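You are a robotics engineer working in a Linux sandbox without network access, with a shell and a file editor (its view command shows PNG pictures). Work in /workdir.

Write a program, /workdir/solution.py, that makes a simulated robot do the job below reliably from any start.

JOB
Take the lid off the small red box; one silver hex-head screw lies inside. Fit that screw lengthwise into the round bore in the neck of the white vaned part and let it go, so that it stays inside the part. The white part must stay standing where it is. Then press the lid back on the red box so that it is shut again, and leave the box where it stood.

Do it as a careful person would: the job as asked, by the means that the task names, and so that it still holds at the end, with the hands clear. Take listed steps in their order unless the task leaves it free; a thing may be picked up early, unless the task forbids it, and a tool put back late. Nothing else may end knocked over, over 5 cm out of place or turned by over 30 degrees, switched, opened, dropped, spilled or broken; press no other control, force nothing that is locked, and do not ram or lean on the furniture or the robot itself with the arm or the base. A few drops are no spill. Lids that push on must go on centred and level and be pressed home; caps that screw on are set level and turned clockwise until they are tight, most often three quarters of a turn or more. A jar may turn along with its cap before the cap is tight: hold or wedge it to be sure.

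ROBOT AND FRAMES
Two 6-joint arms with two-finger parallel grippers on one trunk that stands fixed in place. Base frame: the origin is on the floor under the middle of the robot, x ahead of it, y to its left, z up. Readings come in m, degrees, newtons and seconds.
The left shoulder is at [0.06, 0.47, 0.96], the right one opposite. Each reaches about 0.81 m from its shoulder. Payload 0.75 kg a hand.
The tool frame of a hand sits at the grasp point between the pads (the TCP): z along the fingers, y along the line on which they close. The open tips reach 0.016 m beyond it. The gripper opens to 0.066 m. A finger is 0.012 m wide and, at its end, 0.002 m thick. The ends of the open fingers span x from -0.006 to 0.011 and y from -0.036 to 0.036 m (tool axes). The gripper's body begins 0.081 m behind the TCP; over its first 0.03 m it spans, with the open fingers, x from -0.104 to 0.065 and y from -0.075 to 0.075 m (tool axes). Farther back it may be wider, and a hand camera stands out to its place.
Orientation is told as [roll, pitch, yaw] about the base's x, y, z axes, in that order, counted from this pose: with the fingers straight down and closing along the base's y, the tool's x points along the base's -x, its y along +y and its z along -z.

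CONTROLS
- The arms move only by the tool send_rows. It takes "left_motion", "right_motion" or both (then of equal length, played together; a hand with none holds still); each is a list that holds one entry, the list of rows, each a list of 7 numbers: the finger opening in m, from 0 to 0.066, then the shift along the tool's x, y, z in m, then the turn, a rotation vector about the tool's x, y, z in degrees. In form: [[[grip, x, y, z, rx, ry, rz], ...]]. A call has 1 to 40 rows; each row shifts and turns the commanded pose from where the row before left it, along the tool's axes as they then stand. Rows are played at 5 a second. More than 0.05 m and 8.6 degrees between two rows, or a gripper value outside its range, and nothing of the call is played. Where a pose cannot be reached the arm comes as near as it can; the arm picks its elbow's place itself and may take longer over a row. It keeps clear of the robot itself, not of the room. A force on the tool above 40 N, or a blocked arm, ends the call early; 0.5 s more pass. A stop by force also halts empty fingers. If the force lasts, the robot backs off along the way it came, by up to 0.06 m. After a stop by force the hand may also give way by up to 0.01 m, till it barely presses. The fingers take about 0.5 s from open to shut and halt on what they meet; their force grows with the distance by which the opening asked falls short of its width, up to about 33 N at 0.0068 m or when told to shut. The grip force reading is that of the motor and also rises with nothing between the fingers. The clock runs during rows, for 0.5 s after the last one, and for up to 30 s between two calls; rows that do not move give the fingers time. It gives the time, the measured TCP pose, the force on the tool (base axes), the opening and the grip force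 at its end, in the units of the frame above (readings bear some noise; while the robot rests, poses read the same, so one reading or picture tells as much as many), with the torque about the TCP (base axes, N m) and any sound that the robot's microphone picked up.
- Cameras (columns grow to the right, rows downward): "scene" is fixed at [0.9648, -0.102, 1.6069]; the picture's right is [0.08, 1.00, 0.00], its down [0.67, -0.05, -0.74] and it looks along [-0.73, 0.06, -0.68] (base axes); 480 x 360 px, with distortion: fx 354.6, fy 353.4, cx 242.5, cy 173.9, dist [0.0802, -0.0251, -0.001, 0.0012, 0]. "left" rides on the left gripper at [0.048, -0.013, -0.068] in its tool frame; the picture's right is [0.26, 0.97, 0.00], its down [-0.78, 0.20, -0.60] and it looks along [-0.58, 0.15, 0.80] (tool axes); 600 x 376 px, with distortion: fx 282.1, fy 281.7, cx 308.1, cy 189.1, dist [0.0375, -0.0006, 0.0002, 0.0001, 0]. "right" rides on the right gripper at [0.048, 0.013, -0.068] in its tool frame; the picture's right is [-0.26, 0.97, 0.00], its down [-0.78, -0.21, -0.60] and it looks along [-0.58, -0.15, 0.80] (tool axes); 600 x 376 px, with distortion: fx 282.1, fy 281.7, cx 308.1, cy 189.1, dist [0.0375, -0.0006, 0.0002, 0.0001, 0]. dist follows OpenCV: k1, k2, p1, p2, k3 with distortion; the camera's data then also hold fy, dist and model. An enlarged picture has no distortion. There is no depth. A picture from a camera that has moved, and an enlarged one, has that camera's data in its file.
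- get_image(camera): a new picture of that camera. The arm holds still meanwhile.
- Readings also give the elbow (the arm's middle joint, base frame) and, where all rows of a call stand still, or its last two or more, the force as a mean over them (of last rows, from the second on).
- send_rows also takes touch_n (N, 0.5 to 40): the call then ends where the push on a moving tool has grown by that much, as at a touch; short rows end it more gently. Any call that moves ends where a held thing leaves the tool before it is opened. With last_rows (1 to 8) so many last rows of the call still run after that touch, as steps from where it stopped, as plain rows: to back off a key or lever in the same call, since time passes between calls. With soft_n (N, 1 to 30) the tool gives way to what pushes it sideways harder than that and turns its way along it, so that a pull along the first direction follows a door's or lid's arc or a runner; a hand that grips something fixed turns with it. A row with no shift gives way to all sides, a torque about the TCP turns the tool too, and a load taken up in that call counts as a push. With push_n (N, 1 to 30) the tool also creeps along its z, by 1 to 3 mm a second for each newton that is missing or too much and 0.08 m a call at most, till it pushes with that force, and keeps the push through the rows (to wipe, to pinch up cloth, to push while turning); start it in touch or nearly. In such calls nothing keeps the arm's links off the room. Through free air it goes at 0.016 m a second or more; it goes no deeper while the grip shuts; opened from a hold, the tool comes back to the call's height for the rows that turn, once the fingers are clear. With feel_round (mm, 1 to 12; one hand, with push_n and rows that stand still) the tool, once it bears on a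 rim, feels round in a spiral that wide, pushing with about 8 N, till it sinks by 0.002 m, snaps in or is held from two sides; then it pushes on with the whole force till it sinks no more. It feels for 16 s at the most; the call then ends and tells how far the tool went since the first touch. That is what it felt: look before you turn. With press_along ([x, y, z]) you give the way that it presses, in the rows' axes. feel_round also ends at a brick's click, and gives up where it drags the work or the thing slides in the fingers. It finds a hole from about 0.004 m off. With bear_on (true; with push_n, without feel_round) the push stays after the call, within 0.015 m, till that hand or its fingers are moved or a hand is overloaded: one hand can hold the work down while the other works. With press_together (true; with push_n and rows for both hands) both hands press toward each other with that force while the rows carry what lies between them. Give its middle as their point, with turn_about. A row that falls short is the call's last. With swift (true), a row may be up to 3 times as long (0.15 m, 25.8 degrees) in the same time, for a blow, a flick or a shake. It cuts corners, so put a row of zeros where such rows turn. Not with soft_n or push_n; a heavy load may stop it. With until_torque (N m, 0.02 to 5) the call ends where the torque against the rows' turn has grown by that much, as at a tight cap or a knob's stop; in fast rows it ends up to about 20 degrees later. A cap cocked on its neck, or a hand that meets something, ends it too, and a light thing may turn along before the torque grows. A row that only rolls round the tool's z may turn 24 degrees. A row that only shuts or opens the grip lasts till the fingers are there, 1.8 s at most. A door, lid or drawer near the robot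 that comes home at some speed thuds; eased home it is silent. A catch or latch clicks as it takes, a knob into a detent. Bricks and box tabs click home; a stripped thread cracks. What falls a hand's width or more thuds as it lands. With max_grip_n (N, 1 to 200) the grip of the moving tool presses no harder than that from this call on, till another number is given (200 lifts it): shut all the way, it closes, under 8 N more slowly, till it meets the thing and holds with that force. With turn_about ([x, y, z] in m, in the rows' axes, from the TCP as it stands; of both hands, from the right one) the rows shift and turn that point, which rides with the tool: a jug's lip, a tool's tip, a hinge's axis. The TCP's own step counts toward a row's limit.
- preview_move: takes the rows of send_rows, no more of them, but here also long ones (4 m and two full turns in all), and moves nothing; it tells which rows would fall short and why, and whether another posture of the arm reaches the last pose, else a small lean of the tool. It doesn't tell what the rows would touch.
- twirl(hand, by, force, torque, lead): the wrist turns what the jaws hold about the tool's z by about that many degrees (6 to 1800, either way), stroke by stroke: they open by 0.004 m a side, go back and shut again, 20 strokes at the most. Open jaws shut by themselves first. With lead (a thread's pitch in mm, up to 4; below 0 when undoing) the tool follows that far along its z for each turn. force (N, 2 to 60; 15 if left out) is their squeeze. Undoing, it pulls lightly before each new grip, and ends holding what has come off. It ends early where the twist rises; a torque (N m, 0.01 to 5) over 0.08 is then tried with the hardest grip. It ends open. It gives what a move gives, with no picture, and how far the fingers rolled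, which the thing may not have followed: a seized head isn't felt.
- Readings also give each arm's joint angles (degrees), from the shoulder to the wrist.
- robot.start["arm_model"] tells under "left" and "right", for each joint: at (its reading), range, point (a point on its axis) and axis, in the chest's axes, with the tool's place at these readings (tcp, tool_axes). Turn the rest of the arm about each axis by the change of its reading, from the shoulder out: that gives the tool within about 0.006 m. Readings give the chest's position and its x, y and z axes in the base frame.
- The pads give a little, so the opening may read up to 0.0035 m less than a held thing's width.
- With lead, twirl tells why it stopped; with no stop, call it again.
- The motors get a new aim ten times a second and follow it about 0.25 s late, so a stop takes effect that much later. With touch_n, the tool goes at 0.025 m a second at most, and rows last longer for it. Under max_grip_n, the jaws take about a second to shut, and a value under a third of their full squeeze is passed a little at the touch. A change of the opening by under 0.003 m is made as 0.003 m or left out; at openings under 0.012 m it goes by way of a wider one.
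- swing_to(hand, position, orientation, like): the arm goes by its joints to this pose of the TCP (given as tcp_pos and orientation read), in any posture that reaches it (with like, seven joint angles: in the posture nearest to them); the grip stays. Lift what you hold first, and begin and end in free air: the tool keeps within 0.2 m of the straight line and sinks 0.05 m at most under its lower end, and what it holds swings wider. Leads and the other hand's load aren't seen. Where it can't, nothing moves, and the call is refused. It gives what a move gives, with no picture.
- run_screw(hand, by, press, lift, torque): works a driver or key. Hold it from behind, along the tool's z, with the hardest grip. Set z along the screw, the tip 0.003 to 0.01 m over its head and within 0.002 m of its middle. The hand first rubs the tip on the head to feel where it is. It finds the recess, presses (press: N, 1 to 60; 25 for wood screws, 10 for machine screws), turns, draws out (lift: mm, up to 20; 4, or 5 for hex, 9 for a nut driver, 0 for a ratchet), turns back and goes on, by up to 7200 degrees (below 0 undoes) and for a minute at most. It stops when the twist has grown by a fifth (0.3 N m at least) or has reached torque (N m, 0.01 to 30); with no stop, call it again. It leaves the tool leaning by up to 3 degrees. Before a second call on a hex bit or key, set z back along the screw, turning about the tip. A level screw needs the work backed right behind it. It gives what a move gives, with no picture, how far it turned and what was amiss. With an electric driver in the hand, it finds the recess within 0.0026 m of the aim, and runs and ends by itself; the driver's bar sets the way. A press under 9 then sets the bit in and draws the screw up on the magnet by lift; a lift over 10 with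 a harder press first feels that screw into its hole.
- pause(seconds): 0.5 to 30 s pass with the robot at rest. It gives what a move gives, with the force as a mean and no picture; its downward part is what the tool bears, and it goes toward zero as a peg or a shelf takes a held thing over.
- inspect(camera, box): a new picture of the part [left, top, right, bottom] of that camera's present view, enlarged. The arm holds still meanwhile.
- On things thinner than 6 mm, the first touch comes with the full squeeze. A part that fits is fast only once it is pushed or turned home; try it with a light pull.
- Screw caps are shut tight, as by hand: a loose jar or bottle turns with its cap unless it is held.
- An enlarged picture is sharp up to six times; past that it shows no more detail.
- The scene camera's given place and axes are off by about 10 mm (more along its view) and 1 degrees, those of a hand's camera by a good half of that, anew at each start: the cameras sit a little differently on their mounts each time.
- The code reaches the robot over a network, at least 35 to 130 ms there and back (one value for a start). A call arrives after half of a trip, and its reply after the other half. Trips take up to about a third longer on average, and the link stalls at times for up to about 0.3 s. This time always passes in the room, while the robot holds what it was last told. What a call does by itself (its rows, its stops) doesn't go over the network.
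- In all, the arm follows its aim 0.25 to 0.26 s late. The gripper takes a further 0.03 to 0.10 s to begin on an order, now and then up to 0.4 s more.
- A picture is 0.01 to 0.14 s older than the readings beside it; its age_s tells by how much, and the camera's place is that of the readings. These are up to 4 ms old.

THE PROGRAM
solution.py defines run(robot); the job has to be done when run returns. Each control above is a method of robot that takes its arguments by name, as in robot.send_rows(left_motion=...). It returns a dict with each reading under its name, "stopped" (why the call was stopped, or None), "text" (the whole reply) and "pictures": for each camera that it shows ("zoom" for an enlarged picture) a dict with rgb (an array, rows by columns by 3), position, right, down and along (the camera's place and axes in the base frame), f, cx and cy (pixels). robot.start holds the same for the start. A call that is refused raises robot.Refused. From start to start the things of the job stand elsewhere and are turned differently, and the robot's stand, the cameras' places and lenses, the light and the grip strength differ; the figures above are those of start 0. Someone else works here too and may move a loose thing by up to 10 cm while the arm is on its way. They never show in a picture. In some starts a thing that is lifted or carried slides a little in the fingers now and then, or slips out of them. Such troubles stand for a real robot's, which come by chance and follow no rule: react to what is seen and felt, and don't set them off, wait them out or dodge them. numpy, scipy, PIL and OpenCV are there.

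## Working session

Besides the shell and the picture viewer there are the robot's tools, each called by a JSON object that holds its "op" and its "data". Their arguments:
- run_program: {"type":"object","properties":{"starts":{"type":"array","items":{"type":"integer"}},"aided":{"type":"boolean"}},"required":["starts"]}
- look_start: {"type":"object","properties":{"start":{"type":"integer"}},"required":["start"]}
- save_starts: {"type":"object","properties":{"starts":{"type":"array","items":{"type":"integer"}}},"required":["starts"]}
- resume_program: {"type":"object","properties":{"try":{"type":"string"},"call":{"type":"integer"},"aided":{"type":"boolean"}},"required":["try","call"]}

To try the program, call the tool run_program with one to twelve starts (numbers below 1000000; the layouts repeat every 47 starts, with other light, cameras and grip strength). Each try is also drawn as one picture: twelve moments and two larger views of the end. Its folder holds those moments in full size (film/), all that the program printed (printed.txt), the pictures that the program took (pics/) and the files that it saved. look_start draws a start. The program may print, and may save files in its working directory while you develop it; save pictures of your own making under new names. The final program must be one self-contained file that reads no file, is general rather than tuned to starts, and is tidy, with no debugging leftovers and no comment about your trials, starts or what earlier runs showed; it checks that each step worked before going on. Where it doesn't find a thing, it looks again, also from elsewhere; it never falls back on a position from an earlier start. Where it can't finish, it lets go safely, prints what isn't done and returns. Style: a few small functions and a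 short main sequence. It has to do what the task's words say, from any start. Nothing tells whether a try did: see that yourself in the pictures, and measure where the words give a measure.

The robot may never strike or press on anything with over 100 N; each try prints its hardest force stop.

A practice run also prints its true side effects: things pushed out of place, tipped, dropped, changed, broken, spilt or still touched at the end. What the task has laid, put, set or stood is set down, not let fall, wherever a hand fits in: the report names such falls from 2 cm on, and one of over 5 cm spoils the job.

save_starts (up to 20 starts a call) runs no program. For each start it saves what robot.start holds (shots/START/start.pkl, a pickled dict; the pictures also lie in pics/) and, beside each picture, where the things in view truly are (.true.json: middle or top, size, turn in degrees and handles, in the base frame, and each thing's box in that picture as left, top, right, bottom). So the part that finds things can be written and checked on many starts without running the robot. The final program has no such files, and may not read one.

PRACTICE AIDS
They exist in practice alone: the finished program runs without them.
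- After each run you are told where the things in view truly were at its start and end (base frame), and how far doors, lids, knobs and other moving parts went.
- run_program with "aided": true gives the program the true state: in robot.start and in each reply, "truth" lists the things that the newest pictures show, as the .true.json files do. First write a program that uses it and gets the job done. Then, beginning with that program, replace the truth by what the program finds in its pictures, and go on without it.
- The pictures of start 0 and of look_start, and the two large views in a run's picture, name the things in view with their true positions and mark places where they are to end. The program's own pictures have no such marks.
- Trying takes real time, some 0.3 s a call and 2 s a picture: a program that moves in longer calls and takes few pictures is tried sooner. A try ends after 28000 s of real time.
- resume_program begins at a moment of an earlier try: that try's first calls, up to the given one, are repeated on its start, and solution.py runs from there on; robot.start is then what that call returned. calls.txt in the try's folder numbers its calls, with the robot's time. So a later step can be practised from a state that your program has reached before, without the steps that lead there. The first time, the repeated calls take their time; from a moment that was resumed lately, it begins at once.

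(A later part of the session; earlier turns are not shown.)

```bash
cd /workdir; cat dev/build.sh; wc -l dev/src/*; cat dev/src/a_base.py
```

```text
cd /workdir
if [ "$1" = final ]; then cat dev/src/[a-s]_*.py | grep -v '# dbg$' > solution.py; else cat dev/src/[a-s]_*.py dev/debug.py $2 > solution.py; fi
python3 -c "import ast;ast.parse(open('solution.py').read())"; wc -l solution.py
  331 dev/src/a_base.py
  251 dev/src/b_see.py
  196 dev/src/c_room.py
  135 dev/src/d_plan.py
  151 dev/src/e_look.py
  298 dev/src/f_job.py
 1362 total
"""Open the red box, drop its screw into the bore of the white part, and shut the box again."""
import re
from functools import cache
from itertools import islice, product

import cv2
import numpy as np
from numpy.linalg import inv, norm
from scipy.ndimage import distance_transform_edt, map_coordinates
from scipy.optimize import least_squares
from scipy.spatial import cKDTree
from scipy.spatial.transform import Rotation

TABLE = 0.78                          # height of the bench; all lengths in m
BOX = np.array([0.0375, 0.055, 0.045])    # half width, half length, height
LID = np.array([0.0393, 0.0568, 0.0035])
HANDLE = np.array([0.005, 0.025, 0.020])
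FLOOR, WALL = 0.004, 0.003            # thickness of the box's floor and walls
SCREW, HEAD = 0.058, 0.017            # the screw's length, and its head across the flats
PART_TOP, NECK, BORE = TABLE + 0.16, 0.029, 0.0215
OPEN, PINCH = 0.066, 0.022            # openings of the fingers: wide, and round the screw
TIP = np.array([0.003, 0.0, 0.016])   # middle of the fingertips in the tool frame
X, Y, Z = np.eye(3)
DOWN = np.diag([-1.0, 1.0, -1.0])     # the tool's axes with the fingers straight down
STIFFNESS = np.degrees([2.9, 4.3, 4.5, 1.05, 0.95, 1.0])    # of the joints, in N m/rad


class Trouble(Exception):
    """A step did not work out; it may be tried again."""


# ---------------------------------------------------------------- geometry

def frame(rotation=np.eye(3), position=(0, 0, 0)):
    pose = np.eye(4)
    pose[:3, :3], pose[:3, 3] = rotation, position
    return pose


def turn(axis, degrees):
    return cv2.Rodrigues(np.radians(degrees) * np.asarray(axis, float))[0]


def spin(rotation):
    return Rotation.from_matrix(rotation).as_rotvec()


def shifted(pose, by):
    return frame(pose[:3, :3], pose[:3, 3] + by)


def apply(pose, points):
    return np.asarray(points) @ pose[:3, :3].T + pose[:3, 3]


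def standing(x, y, yaw=0.0, z=TABLE):
    return frame(turn(Z, yaw), (x, y, z))


def yaw_of(pose):
    return np.degrees(np.arctan2(pose[1, 0], pose[0, 0]))


def distance(a, b):
    return norm(a[:3, 3] - b[:3, 3])


def pointing(azimuth, lean, roll=0.0):
    """Tool axes with the fingers leaning out of the vertical toward an azimuth."""
    return turn(Z, azimuth) @ turn(Y, -lean) @ DOWN @ turn(Z, roll)


def tip_at(rotation, point):
    return frame(rotation, point - rotation @ TIP)


def between(a, b, share):
    w = spin(a[:3, :3].T @ b[:3, :3])
    return frame(a[:3, :3] @ cv2.Rodrigues(w * share)[0], a[:3, 3] + share * (b[:3, 3] - a[:3, 3]))


def steps(a, b, length, degrees):
    angle = np.degrees(norm(spin(a[:3, :3].T @ b[:3, :3])))
    n = int(max(distance(a, b) / length, angle / degrees)) + 1
    return [between(a, b, (i + 1) / n) for i in range(n)]


# ---------------------------------------------------------------- the arms

class Hand:
    """One arm. q is what its motors read; pose is where the tool truly is, once calibrated."""

    def __init__(self, name, start, call):
        self.name, self.call = name, call
        model, joints = start["arm_model"][name], [0, 1, 3, 4, 5, 6]
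        chest = frame(np.transpose(start["chest axes"]), start["chest position"])
        self.points = apply(chest, np.array(model["point"])[joints])
        axes = np.array(model["axis"])[joints] @ chest[:3, :3].T
        self.axes = axes / norm(axes, axis=1, keepdims=True)
        self.twists = np.zeros((6, 4, 4))
        self.twists[:, :3, :3] = np.cross(np.eye(3), self.axes[:, None])
        self.twists[:, :3, 3] = np.cross(self.points, self.axes)
        self.rest = np.radians(model["at"])[joints]
        self.limits = np.radians(model["range"])[joints]
        self.tool = chest @ frame(Rotation.from_matrix(np.transpose(model["tool_axes"])).as_matrix(), model["tcp"])
        self.side = np.sign(self.points[1, 1])
        self.error = self.usual_error = np.zeros(6)
        self.thing, self.hold = None, frame()    # what the fingers hold, and its pose in the tool frame
        self.read(start)
        self.aim, self.grip = self.fk(self.q), OPEN
        self.mount = inv(self.aim) @ camera_pose(start["pictures"][name])
        self.camera = self.mount

    def links(self, q):
        a = (q - self.rest)[:, None, None]
        links = np.eye(4) + np.sin(a) * self.twists + (1 - np.cos(a)) * (self.twists @ self.twists)
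        for i in range(1, 6):
            links[i] = links[i - 1] @ links[i]
        return links

    def fk(self, q):
        return self.links(q)[5] @ self.tool

    def pivots(self, q):
        links = self.links(q)
        rotate = lambda v: np.einsum("nij,nj->ni", links[:, :3, :3], v)
        return rotate(self.points) + links[:, :3, 3], rotate(self.axes)

    def jacobian(self, q, point):
        points, axes = self.pivots(q)
        return np.vstack([np.cross(axes, point - points).T, axes.T])

    def ik(self, goal, q):
        for _ in range(40):
            pose = self.fk(q)
            miss = np.r_[goal[:3, 3] - pose[:3, 3], spin(goal[:3, :3] @ pose[:3, :3].T)]
            if norm(miss) < 1e-5:
                break
            J = self.jacobian(q, pose[:3, 3])
            step = np.linalg.solve(J.T @ J + 1e-5 * np.eye(6), J.T @ miss)
            q = q + step * min(1, 0.4 / np.abs(step).max())
        return q

    def lags(self, q):
        """How far each joint rests from its command under the hand's weight, and trails it by friction."""
        load = self.jacobian(q, apply(self.fk(q), -0.13 * Z))[2]
        return (np.radians([0, 0.27, -0.38, 0, 0, 0] + [0, 3.6, 0, 6, 2.8, 0] * load),
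                np.radians([0.21, 0.17, 0.54, 0.18, 0.3, 0.25] + [0, 2.26, 0, 3.2, 0, 0] * np.abs(load)))

    def reaches(self, goal, stretch=0.592):
        return 0.25 < norm(goal[:3, 3] - 0.2 * goal[:3, 2] - self.points[1]) < stretch

    def azimuth(self, point):
        return np.degrees(np.arctan2(point[1] - self.points[1, 1], point[0] - self.points[1, 0]))

    def posture(self, goal):
        """True joint angles for a pose, elbow up and forearm little rolled; None if there are none."""
        if not self.reaches(goal):
            return None
        base = np.radians(self.azimuth(goal[:3, 3] - 0.2 * goal[:3, 2])) * self.axes[0, 2]
        for bend, roll in product((1.0, -0.5), (0, 2, -2)):
            q = self.ik(goal, np.array([base, 0.4, 1.4, 0, bend, roll]))
            if np.cos(q[3]) < 0:
                q[3:] = q[3] + np.pi, -q[4], q[5] + np.pi
            q = (q + np.pi) % (2 * np.pi) - np.pi
            if np.abs(self.fk(q) - goal).max() < 1e-3 and q[2] > 0.3:
                return q if np.all((self.limits - (q - self.usual_error)[:, None]) * [-1, 1] > 0.1) else None
        return None

    def read(self, reply):
        value = lambda key: reply[f"{self.name}_{key}"]
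        rotation = Rotation.from_euler("xyz", value("orientation"), degrees=True).as_matrix() @ DOWN
        self.q = self.ik(frame(rotation, value("tcp_pos")), np.radians(np.delete(value("joint angles"), 2)))
        self.width = value("width")
        if self.width < 0.003:
            self.thing = None

    @property
    def angles(self):
        return self.q + self.error

    @property
    def pose(self):
        return self.fk(self.angles)

    @property
    def load(self):
        return apply(self.hold, POINTS[self.thing])

    @property
    def command(self):
        return self.ik(self.aim, self.q)

    def settle(self, q):
        """Let the robot itself swing to these joint readings, so that the commanded pose is known again."""
        self.aim = self.fk(q)
        orientation = Rotation.from_matrix(self.aim[:3, :3] @ DOWN).as_euler("xyz", degrees=True)
        self.call("swing_to", hand=self.name, position=self.aim[:3, 3].tolist(), orientation=orientation.tolist(),
                  like=np.insert(np.degrees(q), 2, 0).tolist())

    def play(self, path, **options):
        """Lead the commanded pose along a path of joint angles."""
        rows = []
        for q in path:
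            for pose in steps(self.aim, self.fk(q), 0.045, 8):
                step, self.aim = inv(self.aim) @ pose, pose
                rows.append([self.grip, *step[:3, 3].tolist(), *np.degrees(spin(step[:3, :3])).tolist()])
        for first in range(0, len(rows), 40):
            reply = self.call("send_rows", **{f"{self.name}_motion": [rows[first:first + 40]]}, **options)
            if reply["stopped"]:
                self.aim = self.fk(self.q)
                raise Trouble(reply["stopped"])
            if "out of reach" in reply["text"]:
                self.settle(self.q)
                raise Trouble(f"the {self.name} arm fell short of its way")

    def move(self, goal, step=0.02, trim=0):
        """Go straight to a pose, leading each joint by its lag; then trim what is left, so many times."""
        q, lag, path = self.q, self.command - self.q, []
        for pose in steps(self.pose, goal, step, 250 * step):
            last, q = q, self.ik(pose, q + self.error) - self.error
            sag, friction = self.lags(q)
            lag = lag + np.clip(np.abs(q - last) / 7e-4, 0, 1) * (sag + friction * np.sign(q - last) - lag)
            path.append(q + lag)
        self.play(path)
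        for _ in range(trim):
            if distance(self.pose, goal) < 0.0007:
                break
            miss, lag = q - self.q, self.command - self.q
            lead = np.where(miss > 0, np.maximum(lag, sag + 0.7 * friction), np.minimum(lag, sag - 0.7 * friction))
            self.play([np.where(np.abs(miss) > 5e-4, q + lead, self.q + lag)])

    def swing(self, *postures):
        """Go by the joints through these postures."""
        path, last = [self.command], self.q
        for q in np.array(postures) - self.error:
            sag, friction = self.lags(q)
            end, last = q + sag + friction * np.sign(q - last), q
            path += list(np.linspace(path[-1], end, int(np.abs(end - path[-1]).sum() / 0.12) + 2))
        self.play(path[2:])

    def pushing(self, force, point):
        """How far the command must lead the joints for the hand to exert this force at a point."""
        bend = self.jacobian(self.angles, point)[:3].T @ force / STIFFNESS
        sag, friction = self.lags(self.q)
        return bend + sag + friction * np.clip(bend / 0.005, -1, 1)

    def relax(self):
        self.play([self.q + self.lags(self.q)[0]])

    def jaws(self, width):
        if width != self.grip:
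            self.grip = width
            self.play([self.command])

    def look(self):
        return View(self.call("get_image", camera=self.name)["pictures"][self.name], self)


# ---------------------------------------------------------------- pictures

def camera_pose(picture):
    axes = np.transpose([picture["right"], picture["down"], picture["along"]])
    return frame(Rotation.from_matrix(axes).as_matrix(), picture["position"])


class View:
    """A hand camera's picture, freed of distortion, with the joint angles at which it was taken."""

    def __init__(self, picture, hand):
        f = picture["f"]
        self.K = np.array([[f, 0, picture["cx"]], [0, picture.get("fy", f), picture["cy"]], [0, 0, 1]])
        self.size = np.array(picture["rgb"].shape[1::-1])
        maps = cv2.initUndistortRectifyMap(self.K, np.array(picture.get("dist", [0.0] * 5)), None, self.K,
                                           self.size.tolist(), cv2.CV_32FC1)
        self.rgb = cv2.remap(picture["rgb"].astype(np.float32), *maps, cv2.INTER_LINEAR, borderMode=cv2.BORDER_REPLICATE)
        self.grey = cv2.GaussianBlur(self.rgb[..., 1], (0, 0), 0.7)
        self.valid = (np.min(maps, 0) > 2) & (maps[0] < self.size[0] - 3) & (maps[1] < self.size[1] - 3)
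        self.hand, self.width = hand, hand.width
        self.q = hand.ik(camera_pose(picture) @ inv(hand.mount), hand.q)

    @property
    def pose(self):
        return self.hand.fk(self.q + self.hand.error) @ self.hand.camera

    def project(self, points, pose=None):
        p = apply(inv(self.pose if pose is None else pose), points) @ self.K.T
        return p[..., :2] / np.maximum(p[..., 2:], 0.005)

    def onto(self, pixels, z):
        """Where the rays of these pixels meet the level plane at height z."""
        pose = self.pose
        rays = np.c_[pixels, np.ones(len(pixels))] @ (pose[:3, :3] @ inv(self.K)).T
        return pose[:3, 3] + rays * (z - pose[2, 3]) / np.minimum(rays[:, 2:], -1e-3)

    def covered(self, points, margin=2):
        """Mask of what a convex body, given by its points, covers of the picture."""
        mask, points = np.zeros(self.valid.shape, np.uint8), points[apply(inv(self.pose), points)[:, 2] > 0.015]
        if len(points) > 2:
            cv2.fillConvexPoly(mask, cv2.convexHull(self.project(points).astype(np.int32)), 1)
        return cv2.dilate(mask, np.ones((2 * margin + 1,) * 2)) > 0

    def clear(self, bodies=()):
        """Mask of the pixels that are hidden neither by this hand's fingers nor by the given bodies."""
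        tool = self.pose @ inv(self.hand.camera)
        fingers = [self.covered(apply(tool, finger_points(self.width, [side]))) for side in (1, -1)]
        return self.valid & ~np.any(fingers + [self.covered(body, 6) for body in bodies], 0)


def sample(image, pixels, order=1):
    return map_coordinates(image.astype(np.float32), [pixels[..., 1], pixels[..., 0]], order=order)


def normals_of(tangents):
    return tangents[..., ::-1] * [1, -1] / (norm(tangents, axis=-1, keepdims=True) + 1e-9)


def fit_edges(grey, usable, contour, x, spread):
    """Adjust x till a contour lies on dark-to-bright edges; gives x and the share of it that does."""
    first = x
    for reach in (5, 3, 2):
        pixels, normals = contour(x)
        probes = pixels[:, None] + normals[:, None] * np.arange(-reach, reach + 0.1, 0.25)[:, None]
        rise = sample(grey, probes + 0.7 * normals[:, None]) - sample(grey, probes - 0.7 * normals[:, None])
        found = probes[np.arange(len(pixels)), rise.argmax(1)]
        good = (rise.max(1) > 4) & (sample(usable, probes, 0).min(1) > 0)
        misses = lambda y: ((contour(y)[0] - found) * normals).sum(1)[good]
        x = least_squares(lambda y: np.r_[misses(y), 0.5 * (y - first) / spread], x,
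                          loss="cauchy", f_scale=0.5, x_scale=spread, max_nfev=15).x
    return x, (np.abs(misses(x)) < 0.8).sum() / len(pixels)
```

```bash
cd /workdir; cat dev/src/f_job.py; cat dev/t.py
```

```text
# ---------------------------------------------------------------- small moves

def withdraw(hand, length=0.06):
    """Draw the hand back along its fingers."""
    hand.move(shifted(hand.pose, -length * hand.pose[:3, 2]))


def pinch(hand, thing, grip, widths):
    hand.relax()
    hand.jaws(0)
    note("  gripped", thing, hand.width, state())  # dbg
    if not widths[0] < hand.width < widths[1]:
        raise Trouble(f"the fingers missed the {thing}")
    hand.thing, hand.hold = thing, inv(grip)


def let_go(hand, width=OPEN):
    hand.relax()
    hand.thing = None
    hand.jaws(width)
    withdraw(hand)


def take_handle(cell, hand, name, grip):
    """Pinch the handle of the shut box or of the loose lid by its ends."""
    goal = lambda: (cell.lid if name == "lid" else lid_on(cell.box)) @ grip
    park(cell, cell.other(hand))
    check_part(cell, hand, hand.posture(goal()))
    locate(cell, hand, name, goal()[:3, :3], 0.17)
    hand.move(shifted(goal(), -0.03 * goal()[:3, 2]), trim=1)
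    hand.move(goal(), 0.008, trim=2)
    note("  at handle", hand.name, (hand.pose - goal())[:3, 3] * 1e3)  # dbg
    pinch(hand, "lid", grip, 2 * HANDLE[1] + np.array([-0.005, 0.005]))
    cell.home = cell.box if cell.home is None else cell.home


def carry_box(cell, place):
    """Carry the shut box by its handle, just above the bench, to a new place."""
    plan = carrier(cell, lid_on(cell.box), lid_on(place))
    if plan is None:
        raise Trouble("no hand can carry the box to its place")
    hand, grip = plan
    note("carry", hand.name, (place - cell.box)[:2, 3] * 1e3, round(yaw_of(inv(cell.box) @ place)))  # dbg
    take_handle(cell, hand, "box", grip)
    goal = place @ inv(cell.box) @ hand.pose
    hand.move(shifted(hand.pose, 0.005 * Z), 0.005)
    hand.move(shifted(goal, 0.005 * Z), 0.012)
    hand.move(goal, 0.005, trim=1)
    cell.box = place
    let_go(hand)


def pry(cell, lifter, holder, inward):
    """With the lid held up by its handle, press fingertips on the wall and slide them up under the rim."""
    apart = lambda: apply(holder.pose, TIP) - apply(lifter.pose, TIP)
    lifter.move(shifted(lifter.pose, 0.003 * Z))
    start, along = apart(), (holder.aim[:3, :3].T @ inward).tolist()
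    a0 = lifter.pose[:3, 3]  # dbg
    note("  pry from", apply(inv(cell.box), apply(holder.pose, TIP)) * 1e3, state())  # dbg
    for force in (4, 6, 7, 8, 8, 8, 9, 9, 10, 10, 11, 12):
        path = [holder.ik(shifted(holder.aim, rise * Z), holder.q) for rise in (0.001, 0.002)]
        holder.play(path, push_n=force, press_along=along)
        note("  pry", force, "rel", (apart() - start) * 1e3, "A", (lifter.pose[:3, 3] - a0) * 1e3, state()[:70])  # dbg
        if not cell.shut or norm(apart() - start) > 0.02:
            break
    holder.aim = holder.fk(holder.q + holder.pushing(force * inward, apply(holder.pose, TIP)))


def pop_lid(cell):
    """One hand takes the lid's handle, the other pries at the box's end wall."""
    plan = opening_plan(cell, cell.box)
    if plan is None:
        carry_box(cell, working_place(cell))
        plan = opening_plan(cell, cell.box)
    if plan is None:
        raise Trouble("the two hands cannot both reach the box")
    (lifter, grip, push, inward), holder = plan, cell.other(plan[0])
    note("plan", lifter.name, np.degrees(holder.posture(cell.box @ push)))  # dbg
    take_handle(cell, lifter, "box", grip)
    check_part(cell, holder, holder.posture(cell.box @ push))
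    locate(cell, holder, "box", (cell.box @ push)[:3, :3], 0.22)
    push, inward = cell.box @ push, cell.box[:3, :3] @ inward
    holder.jaws(0)
    holder.move(shifted(push, -0.012 * inward), trim=1)
    holder.move(push, 0.005, trim=1)
    pry(cell, lifter, holder, inward)
    snapshot(cell, holder)  # dbg
    holder.move(shifted(push, -0.012 * inward), 0.01)
    if not cell.shut:
        lifter.move(shifted(lifter.pose, 0.02 * Z), 0.005)
    holder.settle(holder.q)
    note("  lifted", state())  # dbg
    park(cell, holder)
    if cell.shut:
        raise Trouble("the lid did not come off")


def lay_lid(cell, hand):
    """Lay the lid that a hand holds on a bare place of the bench."""
    hand.hold = fit_held_lid(hand.look(), hand.hold)
    grip, twist = inv(hand.hold), yaw_of(inv(cell.box) @ hand.pose @ hand.hold)
    spot = lid_spot(cell, hand, grip, cell.box @ frame(turn(Z, 180 * round(twist / 180))))
    if spot is None:
        raise Trouble("there is no bare place for the lid")
    travel(cell, hand, hand.posture(shifted(spot @ grip, 0.025 * Z)))
    hand.move(shifted(spot @ grip, -0.002 * Z), 0.006)
    note("  lid laid", (spot - cell.box)[:2, 3] * 1e3, state())  # dbg
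    cell.lid = spot
    let_go(hand)


def find_lid(cell):
    """Look for the lid after it has slipped from the fingers."""
    hand = cell.nearest_first(cell.box)[0]
    spot = lambda view: recognise(view, LOOSE_LID, None, in_the_way(cell, view.hand, "lid"))
    found = search(cell, hand, cell.box[:3, 3], spot)
    if found is None:
        raise Trouble("the lid is not to be seen")
    cell.lid = found[0]
    note("  found lid", off_truth("lid", cell.lid))  # dbg


def take_screw(cell):
    """Find the screw and pick it up by its shank."""
    looker, target = cell.nearest_first(cell.box)[0], apply(cell.box, 0.02 * Z)
    park(cell, cell.other(looker))
    screw = search(cell, looker, target, lambda view: spot_screw(cell, view), TABLE + 0.08, overhead(target))
    if screw is None:
        raise Trouble("the screw is not to be seen")
    box = cell.box if screw[2, 3] > TABLE + FLOOR / 2 else None
    note("screw", box is not None, (inv(cell.box) @ screw)[:2, 3] * 1e3, round(yaw_of(inv(cell.box) @ screw), 1), state())  # dbg
    for end, hand in product((1, -1), cell.nearest_first(screw)):
        park(cell, cell.other(hand))
        grip = screw_plan(cell, hand, screw, box, end)
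        if grip is not None:
            break
    else:
        raise Trouble("no hand can reach both the screw and the bore")
    check_part(cell, hand, hand.posture(screw @ grip))
    if box is None:
        travel(cell, hand, hand.posture(view_pose(hand, (screw @ grip)[:3, :3], screw[:3, 3], 0.17)))
        seen, screw = screw, spot_screw(cell, hand.look())
        if screw is None or distance(screw, seen) > 0.03 or abs(yaw_of(inv(seen) @ screw)) > 25:
            raise Trouble("the screw is not where it was")
    else:
        locate(cell, hand, "box", (screw @ grip)[:3, :3], 0.17)
        screw = cell.box @ inv(box) @ screw
    goal = screw @ grip
    hand.jaws(PINCH)
    hand.move(shifted(goal, -0.05 * goal[:3, 2]), trim=2)
    hand.move(goal, 0.006, trim=2)
    note("  at screw", hand.name, end, (hand.pose - goal)[:3, 3] * 1e3, state())  # dbg
    snapshot(cell, hand)  # dbg
    pinch(hand, "screw", grip, (0.005, 0.013))
    hand.move(shifted(hand.pose, 0.06 * Z), 0.01)


def drop_screw(cell, hand):
    """Lower the screw that a hand holds into the bore and let it go."""
    plan = insertion(cell, hand, inv(hand.hold))
    if plan is None:
        raise Trouble("the hand does not reach the bore")
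    pose, depth = plan
    outlook = hand.posture(mouth_view(hand, pose, cell.mouth))
    check_part(cell, hand, outlook, 1)
    travel(cell, hand, outlook)
    mouth = find_mouth(hand.look(), cell.mouth, 0.03, in_the_way(cell, hand))
    if mouth is None:
        raise Trouble("the bore is not to be seen")
    goal = shifted(pose, mouth)
    hand.move(shifted(goal, (depth + 0.012) * Z), trim=2)
    note("  over bore", depth, state())  # dbg
    hand.move(goal, 0.006, trim=1)
    note("  in bore", hand.width, (hand.pose - goal)[:3, 3] * 1e3, state())  # dbg
    snapshot(cell, hand)  # dbg
    if hand.thing is None or distance(hand.pose, goal) > 0.008:
        raise Trouble("the screw did not enter the bore")
    hand.relax()
    hand.thing = None
    hand.jaws(PINCH + 0.004)
    hand.move(shifted(hand.pose, 0.03 * Z))
    hand.jaws(OPEN)


def press_lid(cell):
    """Take the lid from the bench, centre it over the box and press till it snaps."""
    turns = [frame(turn(Z, 180 * round(yaw_of(inv(cell.box) @ cell.lid) / 180 + more))) for more in (0, 1)]
    plan = first(found and (*found, turned) for turned in turns for found in [carrier(cell, lid_on(cell.box) @ turned, cell.lid)])
    if plan is None:
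        raise Trouble("no hand reaches both the lid and the box")
    hand, grip, turned = plan
    park(cell, cell.other(hand))
    check_part(cell, hand, hand.posture(lid_on(cell.box) @ turned @ grip))
    locate(cell, hand, "box", (cell.box @ turned @ grip)[:3, :3], 0.17)
    seat, error_at_box = lid_on(cell.box) @ turned, hand.error
    take_handle(cell, hand, "lid", grip)
    cell.lid = None
    hand.move(shifted(hand.pose, 0.015 * Z), 0.008)
    hand.error = error_at_box
    travel(cell, hand, hand.posture(shifted(seat @ grip, 0.03 * Z)))
    hand.hold = fit_held_lid(hand.look(), hand.hold)
    goal = seat @ inv(hand.hold)
    hand.move(shifted(goal, 0.006 * Z), 0.008, trim=2)
    note("  over box", (hand.pose - goal)[:3, 3] * 1e3, state())  # dbg
    hand.move(goal, 0.004)
    rest = hand.q
    for force in (5, 9, 13, 18):
        hand.play([rest + hand.pushing(-force * Z, seat[:3, 3])] * 2)
        note("  press", force, state())  # dbg
        if cell.shut:
            return let_go(hand)
    raise Trouble("the lid did not snap on")


def recover(cell):
    """After a trouble, free the hands and draw them clear; a loose lid is laid down, the screw is kept."""
    for hand in sorted(cell.hands, key=lambda hand: bool(hand.thing)):
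        hand.settle(hand.q)
        if hand.thing == "lid" and cell.shut:
            hand.move(shifted(hand.pose, (TABLE + BOX[2] - (hand.pose @ hand.hold)[2, 3]) * Z), 0.004)
            let_go(hand)
        elif hand.thing and hand.pose[2, 3] < PART_TOP + 0.05:
            hand.move(shifted(hand.pose, 0.03 * Z), 0.008)
        elif hand.pose[2, 3] < TABLE + 0.07:
            let_go(hand, min(hand.width + 0.006, OPEN))
        if hand.thing == "lid":
            lay_lid(cell, hand)
        park(cell, hand)


# ---------------------------------------------------------------- the job

def take_lid_off(cell):
    if cell.shut:
        pop_lid(cell)
        lay_lid(cell, cell.holding("lid"))
    if cell.lid is None:
        find_lid(cell)


def fit_screw(cell):
    if cell.holding("screw") is None:
        take_screw(cell)
    hand = cell.holding("screw")
    drop_screw(cell, hand)
    seen = look_into_bore(cell, hand)
    note("  seen", seen, state())  # dbg
    park(cell, hand)


def put_lid_on(cell):
    if not cell.shut:
        if cell.lid is None:
            find_lid(cell)
        press_lid(cell)


def put_box_back(cell):
    for _ in range(2):
        hand, grip = carrier(cell, lid_on(cell.box)) or (cell.nearest_first(cell.box)[0], frame(DOWN))
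        locate(cell, hand, "box", (cell.box @ grip)[:3, :3], 0.17)
        twist = (yaw_of(inv(cell.box) @ cell.home) + 90) % 180 - 90
        if distance(cell.box, cell.home) < 0.01 and abs(twist) < 5:
            return
        carry_box(cell, standing(*cell.home[:2, 3], yaw_of(cell.box) + twist))


def persist(cell, step, attempts=6):
    """Try a step till it works; gives whether it did."""
    for _ in range(attempts):
        try:
            step(cell)
            note("done", step.__name__, state())  # dbg
            return True
        except Trouble as trouble:
            print(f"{step.__name__}: {trouble}")
            note("    ", state())  # dbg
        for _ in range(3):
            try:
                recover(cell)
                break
            except Trouble as trouble:
                print(f"recover: {trouble}")
    return False


def run(robot):
    robot = watch(robot)  # dbg
    cell = Cell(robot)
    for hand in cell.hands:
        hand.settle(hand.posture(home(hand)))
    for step in (survey, take_lid_off, fit_screw, put_lid_on, put_box_back):
        if not persist(cell, step):
            print("Not done:", step.__name__)
            break
    for hand in cell.hands:
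        park(cell, hand)
def tr(k): return np.array(W.truth[k]["centre"])
def run(robot):
    robot = watch(robot); cell = Cell(robot)
    for hand in cell.hands: hand.settle(hand.posture(home(hand)))
    survey(cell)
    if opening_plan(cell, cell.box) is None: carry_box(cell, working_place(cell))
    A, grip, push0, inward0 = opening_plan(cell, cell.box); B = cell.other(A)
    take_handle(cell, A, "box", grip); base = A.pose; end = -inward0[1]
    check_part(cell, B, B.posture(cell.box @ push0))
    locate(cell, B, "box", (cell.box @ push0)[:3, :3], 0.22); t0 = tr("parts box"); box0 = cell.box
    B.jaws(0)
    for lean, roll in product((62, 72, 54), (0, 35, -35, 60, -60, 85, -85, 120, -120, 180)):
        found = None
        for lift, skew in product((0.003, 0.012, 0.022), (0, 15, -15, 28, -28)):
            p = box0 @ tip_at(pointing(-90 * end + skew, lean, roll), -inward0 * (BOX[1] + 0.002) + (0.033 + lift) * Z)
            if cell.posture(B, p, 0, 0.012) is not None and cell.posture(B, shifted(p, -0.03 * box0[:3, :3] @ inward0), 0, 0.012) is not None:
                found = p; break
        if found is None: continue
        try:
            inward = box0[:3, :3] @ inward0
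            A.move(shifted(base, lift * Z), 0.005)
            travel(cell, B, B.posture(shifted(p, -0.03 * inward + 0.01 * Z)))
            p = shifted(p, (tr("parts box") - t0) * [1, 1, 0] + (tr("parts box")[2] - 0.8025 - lift) * Z)
            B.move(shifted(p, -0.012 * inward), trim=1); B.move(p, 0.005, trim=1)
            apart = lambda: apply(B.pose, TIP) - apply(A.pose, TIP)
            start, along, log = apart(), (B.aim[:3, :3].T @ inward).tolist(), []
            for force in (4, 6, 7, 8, 9, 10, 11):
                B.play([B.ik(shifted(B.aim, rise * Z), B.q) for rise in (0.001, 0.002)], push_n=force, press_along=along)
                log.append(round((apart() - start)[2] * 1e3, 1))
                if not cell.shut: break
            print("RESULT lean", lean, "roll", roll, "skew", skew, "lift", lift, "POP" if not cell.shut else "none", len(log), *log)
            B.aim = B.fk(B.q + B.pushing(force * inward, apply(B.pose, TIP)))
            B.move(shifted(p, -0.03 * inward), 0.01); B.settle(B.q)
        except Trouble as e:
            print("RESULT trouble", lean, roll, e); B.settle(B.q); B.move(shifted(B.pose, -0.03 * inward), 0.01); A.settle(A.q)
        for _ in range(4):
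            if cell.shut: break
            A.move(shifted(A.pose, (0.842 - tr("parts box lid")[2]) * Z), 0.005)
            for _ in range(2):
                yaw = W.truth["parts box"]["yaw"] - W.truth["parts box lid"]["yaw"]
                A.move(shifted(frame(turn(Z, yaw) @ A.pose[:3, :3], A.pose[:3, 3]), (tr("parts box") - tr("parts box lid")) * [1, 1, 0]), 0.004, trim=2)
            A.move(shifted(A.pose, (0.835 - tr("parts box lid")[2]) * Z), 0.004); rest = A.q
            for force in (5, 10):
                if not cell.shut: A.play([rest + A.pushing(-force * Z, A.pose[:3, 3])] * 2)
            note("reseat", cell.shut, state())
        if not cell.shut or A.width < 0.04: return
```

```bash
cd /workdir; cat dev/src/d_plan.py; cat dev/debug.py; cat dev/rs.py
```

```text
# ---------------------------------------------------------------- choosing poses

def first(items):
    return next((item for item in items if item is not None), None)


def lid_on(box):
    return shifted(box, BOX[2] * Z)


def handle_grips(cell, hand, *lids):
    """Ways to pinch the handle by its ends at all these poses of the lid, in its frame; the most upright first."""
    for lean, roll in product((0, 12, -12, 24, -24, 34, -34), (0, 180)):
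        rotation = pointing(0, lean, roll)
        grip = tip_at(rotation, 0.0135 * Z + 0.008 * rotation[:, 2])
        if all(handle_posture(cell, hand, lid, grip) is not None for lid in lids):
            yield grip


def carrier(cell, *lids):
    """A hand, with its grip, that can take the lid to all these poses; None if there is none."""
    return first((hand, grip) for hand in cell.nearest_first(lids[0]) for grip in handle_grips(cell, hand, *lids))


def handle_posture(cell, hand, lid, grip):
    """The posture for a grip on the handle, if the lid can also be looked at from just behind it."""
    pose = lid @ grip
    if cell.posture(hand, view_pose(hand, pose[:3, :3], lid[:3, 3] + 0.01 * Z * np.sign(TABLE + 0.02 - lid[2, 3]), 0.17), OPEN) is None:
        return None
    return cell.posture(hand, pose, OPEN, tips=False)


def wall_push(cell, hand, box, beside):
    """A pose in the box's frame that sets the shut fingers against an end wall, and that wall's inward normal."""
    for skew, end, lean, roll in product((0, 15, -15, 28, -28, 40, -40), (1, -1), (62, 54), (35, -35, 0, 60, -60, 85, -85)):
        inward = -end * Y
        push = tip_at(pointing(-90 * end + skew, lean, roll), -inward * (BOX[1] + 0.002) + 0.036 * Z)
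        poses = [box @ shifted(push, -0.012 * inward), view_pose(hand, (box @ push)[:3, :3], apply(box, 0.035 * Z), 0.22), box @ push]
        if hand.reaches(poses[2], 0.56) and all(cell.posture(hand, pose, width, 0.014, beside=beside) is not None
                                                 for pose, width in zip(poses, (0, OPEN, 0))):
            return push, inward
    return None


def wall_gap(points):
    """How far points in the box's frame keep inside its walls."""
    low = points[points[:, 2] < BOX[2] + 0.002]
    return (BOX[:2] - WALL - np.abs(low[:, :2])).min()


def screw_grips(screw, box=None):
    """Ways to pinch a lying screw across its shank, as tool poses in its frame, the best first."""
    ways = []
    for lean, roll, along in product((0, 8, -8, 16, -16, 28, -28), (0, 180), (-0.014, -0.006, 0.002, 0.008, 0.013)):
        side = 0 if box is None else np.degrees(np.arctan(apply(inv(screw) @ box, along * Y)[0] / 0.05))
        rotation = turn(Y, side) @ pointing(90, lean, roll)
        grip = tip_at(rotation, along * Y + (0.0085 + 0.002 * abs(side) / 20) * Z + 0.006 * rotation[:, 2])
        gap = 1 if box is None else wall_gap(apply(inv(box) @ screw @ grip, finger_points(PINCH)))
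        if gap > -0.002:
            ways.append((min(gap, 0.003) - 0.1 * abs(along - 0.008) - 0.00002 * abs(lean + 8), grip))
    return [grip for _, grip in sorted(ways, key=lambda way: -way[0])]


def insertion(cell, hand, grip, ends=(1, -1)):
    """A tool pose, counted from the mouth, that holds a screw so gripped upright in the bore, and how deep.
    With end 1 the screw's tip is down, with -1 its head."""
    at = lambda pose: shifted(pose, cell.mouth)
    for end, depth, skew in product(ends, (0.022, 0.014, 0.008), (20, -20, 40, -40, 0, 60, -60, 80, -80)):
        upright = frame(turn(X, 90 * end), (SCREW / 2 - depth) * Z) @ shifted(grip, -HEAD / 2 * Z)
        heading = np.degrees(np.arctan2(upright[1, 2], upright[0, 2]))
        pose = frame(turn(Z, hand.azimuth(cell.mouth) + skew - heading)) @ upright
        poses = [at(shifted(pose, (depth + 0.015) * Z)), mouth_view(hand, pose, cell.mouth)]
        if (pose[2, 2] < 0.01 and all(map(hand.reaches, poses)) and cell.posture(hand, at(pose), PINCH, 0.005) is not None
                and all(cell.posture(hand, p, 0.01) is not None for p in poses)):
            return pose, depth
    return None


def mouth_view(hand, pose, mouth):
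    """The pose, turned like the given one or tipped down from it, from which the mouth is looked at."""
    lean = np.degrees(np.arccos(-pose[2, 2]))
    across = np.cross(Z, pose[:3, 2])
    rotation = turn(across / norm(across), max(lean - (68 if pose[2, 0] > 0 else 35), 0)) @ pose[:3, :3]
    return view_pose(hand, rotation, mouth, 0.18, True)


def screw_plan(cell, hand, screw, box, end=1):
    """A grip with which this hand can both take the screw and put it into the bore."""
    for grip in screw_grips(screw, box):
        pose = screw @ grip
        target = screw[:3, 3] if box is None else apply(box, 0.035 * Z)
        poses = [shifted(pose, -0.06 * pose[:3, 2]), view_pose(hand, pose[:3, :3], target, 0.17)]
        if (end * grip[1, 2] < 0.01 and all(map(hand.reaches, poses)) and cell.posture(hand, pose, PINCH, 0.012, tips=False) is not None
                and all(cell.posture(hand, p, OPEN) is not None for p in poses) and insertion(cell, hand, grip, [end])):
            return grip
    return None


def opening_plan(cell, box):
    """For the box at this pose: the hand that takes the handle, its grip, and the other hand's push on the wall."""
    for lifter in cell.nearest_first(box):
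        holder = cell.other(lifter)
        for grip in islice(handle_grips(cell, lifter, lid_on(box)), 3):
            push = wall_push(cell, holder, box, cell.beside(holder, lifter.posture(lid_on(box) @ grip)))
            if (push and lid_spot(cell, lifter, grip, box) is not None and any(
                    screw_plan(cell, hand, box @ frame(position=(0, 0.012, FLOOR)), box) is not None for hand in cell.hands)):
                return lifter, grip, *push
    return None


def places_round(pose, gap, yaws):
    """Poses on the bench, in the order of how far they are shifted and turned from this one."""
    shifts = np.arange(-0.24, 0.241, gap)
    moves = sorted(product(shifts, shifts, yaws), key=lambda move: np.hypot(*move[:2]) + abs(move[2]) / 700)
    return (standing(pose[0, 3] + dx, pose[1, 3] + dy, yaw_of(pose) + yaw) for dx, dy, yaw in moves)


def working_place(cell):
    """The nearest place to which the box can be carried so that both hands can work on it."""
    for place in places_round(cell.box, 0.03, (0, 20, -20, 40, -40, 60, -60, 80, -80)):
        if (all(cell.room_for(pose, 0.004) for pose in steps(cell.box, place, 0.03, 30)[::-1])
                and carrier(cell, lid_on(place), lid_on(cell.box)) and opening_plan(cell, place)):
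            return place
    raise Trouble("the two hands cannot both reach the box")


def lid_spot(cell, hand, grip, box):
    """A bare place near the box on which this hand can lay the lid; None if there is none."""
    for spot in places_round(box, 0.02, (0, 30, -30, 60, -60, 90, -90)):
        if (cell.room_for(spot, 0.008) and from_block(apply(spot, POINTS["lid"]), box, SLABS["box"]) > 0.028
                and from_block(apply(spot @ grip, finger_points(OPEN)), box, SLABS["box"]) > 0.02
                and handle_posture(cell, hand, spot, grip) is not None):
            return spot
    return None


import time, pickle
np.set_printoptions(precision=1, suppress=True, linewidth=220)
class Watch:
    def __init__(s, robot):
        s.robot, s.start, s.Refused, s.truth, s.t, s.n, s.pics = robot, robot.start, robot.Refused, {}, 0, 0, []
        s.take(robot.start)
    def take(s, r):
        s.t = r.get("time_s", s.t)
        for k in s.truth: s.truth[k]["old"] = "~"
        for t in r.get("truth", []) or []: s.truth[t["name"]] = dict(t, old="")
        for l in r["text"].splitlines():
            if not l.startswith(("left_", "right_", "chest", "time_s", "truth", "arm_model")) and s.n and "picture" not in l and "joints allow" not in l and "so far" not in l and l != "taken": print("   TEXT", s.n, l[:260])
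    def __getattr__(s, k):
        def f(**a):
            r = getattr(s.robot, k)(**a); s.n += 1; s.take(r); return r
        return f
def watch(robot):
    global W
    W = Watch(robot); return W
def note(*a): print("%3d" % W.n, *a)
def state():
    out = []
    for k, n in (("parts box", "B"), ("parts box lid", "L"), ("boxed bolt", "S"), ("calibration master", "W")):
        t = W.truth.get(k)
        if t: out.append("%s%s(%.1f %.1f %.1f y%d t%d)" % (n, t["old"], *(np.array(t["centre"]) * 1e3), t["yaw"], t["tilt"]))
    return " ".join(out)
def off_truth(name, pose):
    t = W.truth.get({"box": "parts box", "lid": "parts box lid"}[name])
    return t and ("off", (pose[:2, 3] - t["centre"][:2]) * 1e3)
def snapshot(cell, hand=None):
    if W.truth: W.get_image(camera=hand.name if hand else "scene")
_look = Hand.look
def _logged(self):
    p = self.call("get_image", camera=self.name)["pictures"][self.name]
    W.pics.append(dict(n=W.n, hand=self.name, pic=p, q=self.q, width=self.width, error=self.error, usual=self.usual_error, camera=self.camera, truth={k: dict(v) for k, v in W.truth.items()}))
    return View(p, self)
Hand.look = _logged
_run = run
def run(robot):
    t = time.process_time()
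    try: _run(robot)
    finally:
        print("cpu", round(time.process_time() - t), "sim", W.t, "calls", W.n)
        pickle.dump((dict(robot.start), W.pics), open("looks.pkl", "wb"))
# build a resume experiment: python3 dev/rs.py START body.py
import sys,pickle,glob,numpy as np
s=pickle.load(open('/workdir/shots/%s/start.pkl'%sys.argv[1],'rb'))
def lit(o):
    if isinstance(o,dict): return {k:lit(v) for k,v in o.items() if k not in('rgb','text','truth')}
    if isinstance(o,np.ndarray): return o.tolist()
    if isinstance(o,(list,tuple)): return [lit(v) for v in o]
    if isinstance(o,np.generic): return o.item()
    return o
src=''.join(open(f).read() for f in sorted(glob.glob('/workdir/dev/src/[a-s]_*.py')))+open('/workdir/dev/debug.py').read()
src+='\nS0=%r\n'%lit(s)+'''
def resumed(robot, grips=(0,0), settle=True):
    now=dict(robot.start); w=watch(robot); w.start=S0; cell=Cell(w); w.start=now
    for h,g in zip(cell.hands,grips):
        h.read(now); h.grip=g; h.aim=h.fk(h.q)
        if settle: h.settle(h.q)
    return cell
'''+open(sys.argv[2]).read()
open('/workdir/solution.py','w').write(src)
```

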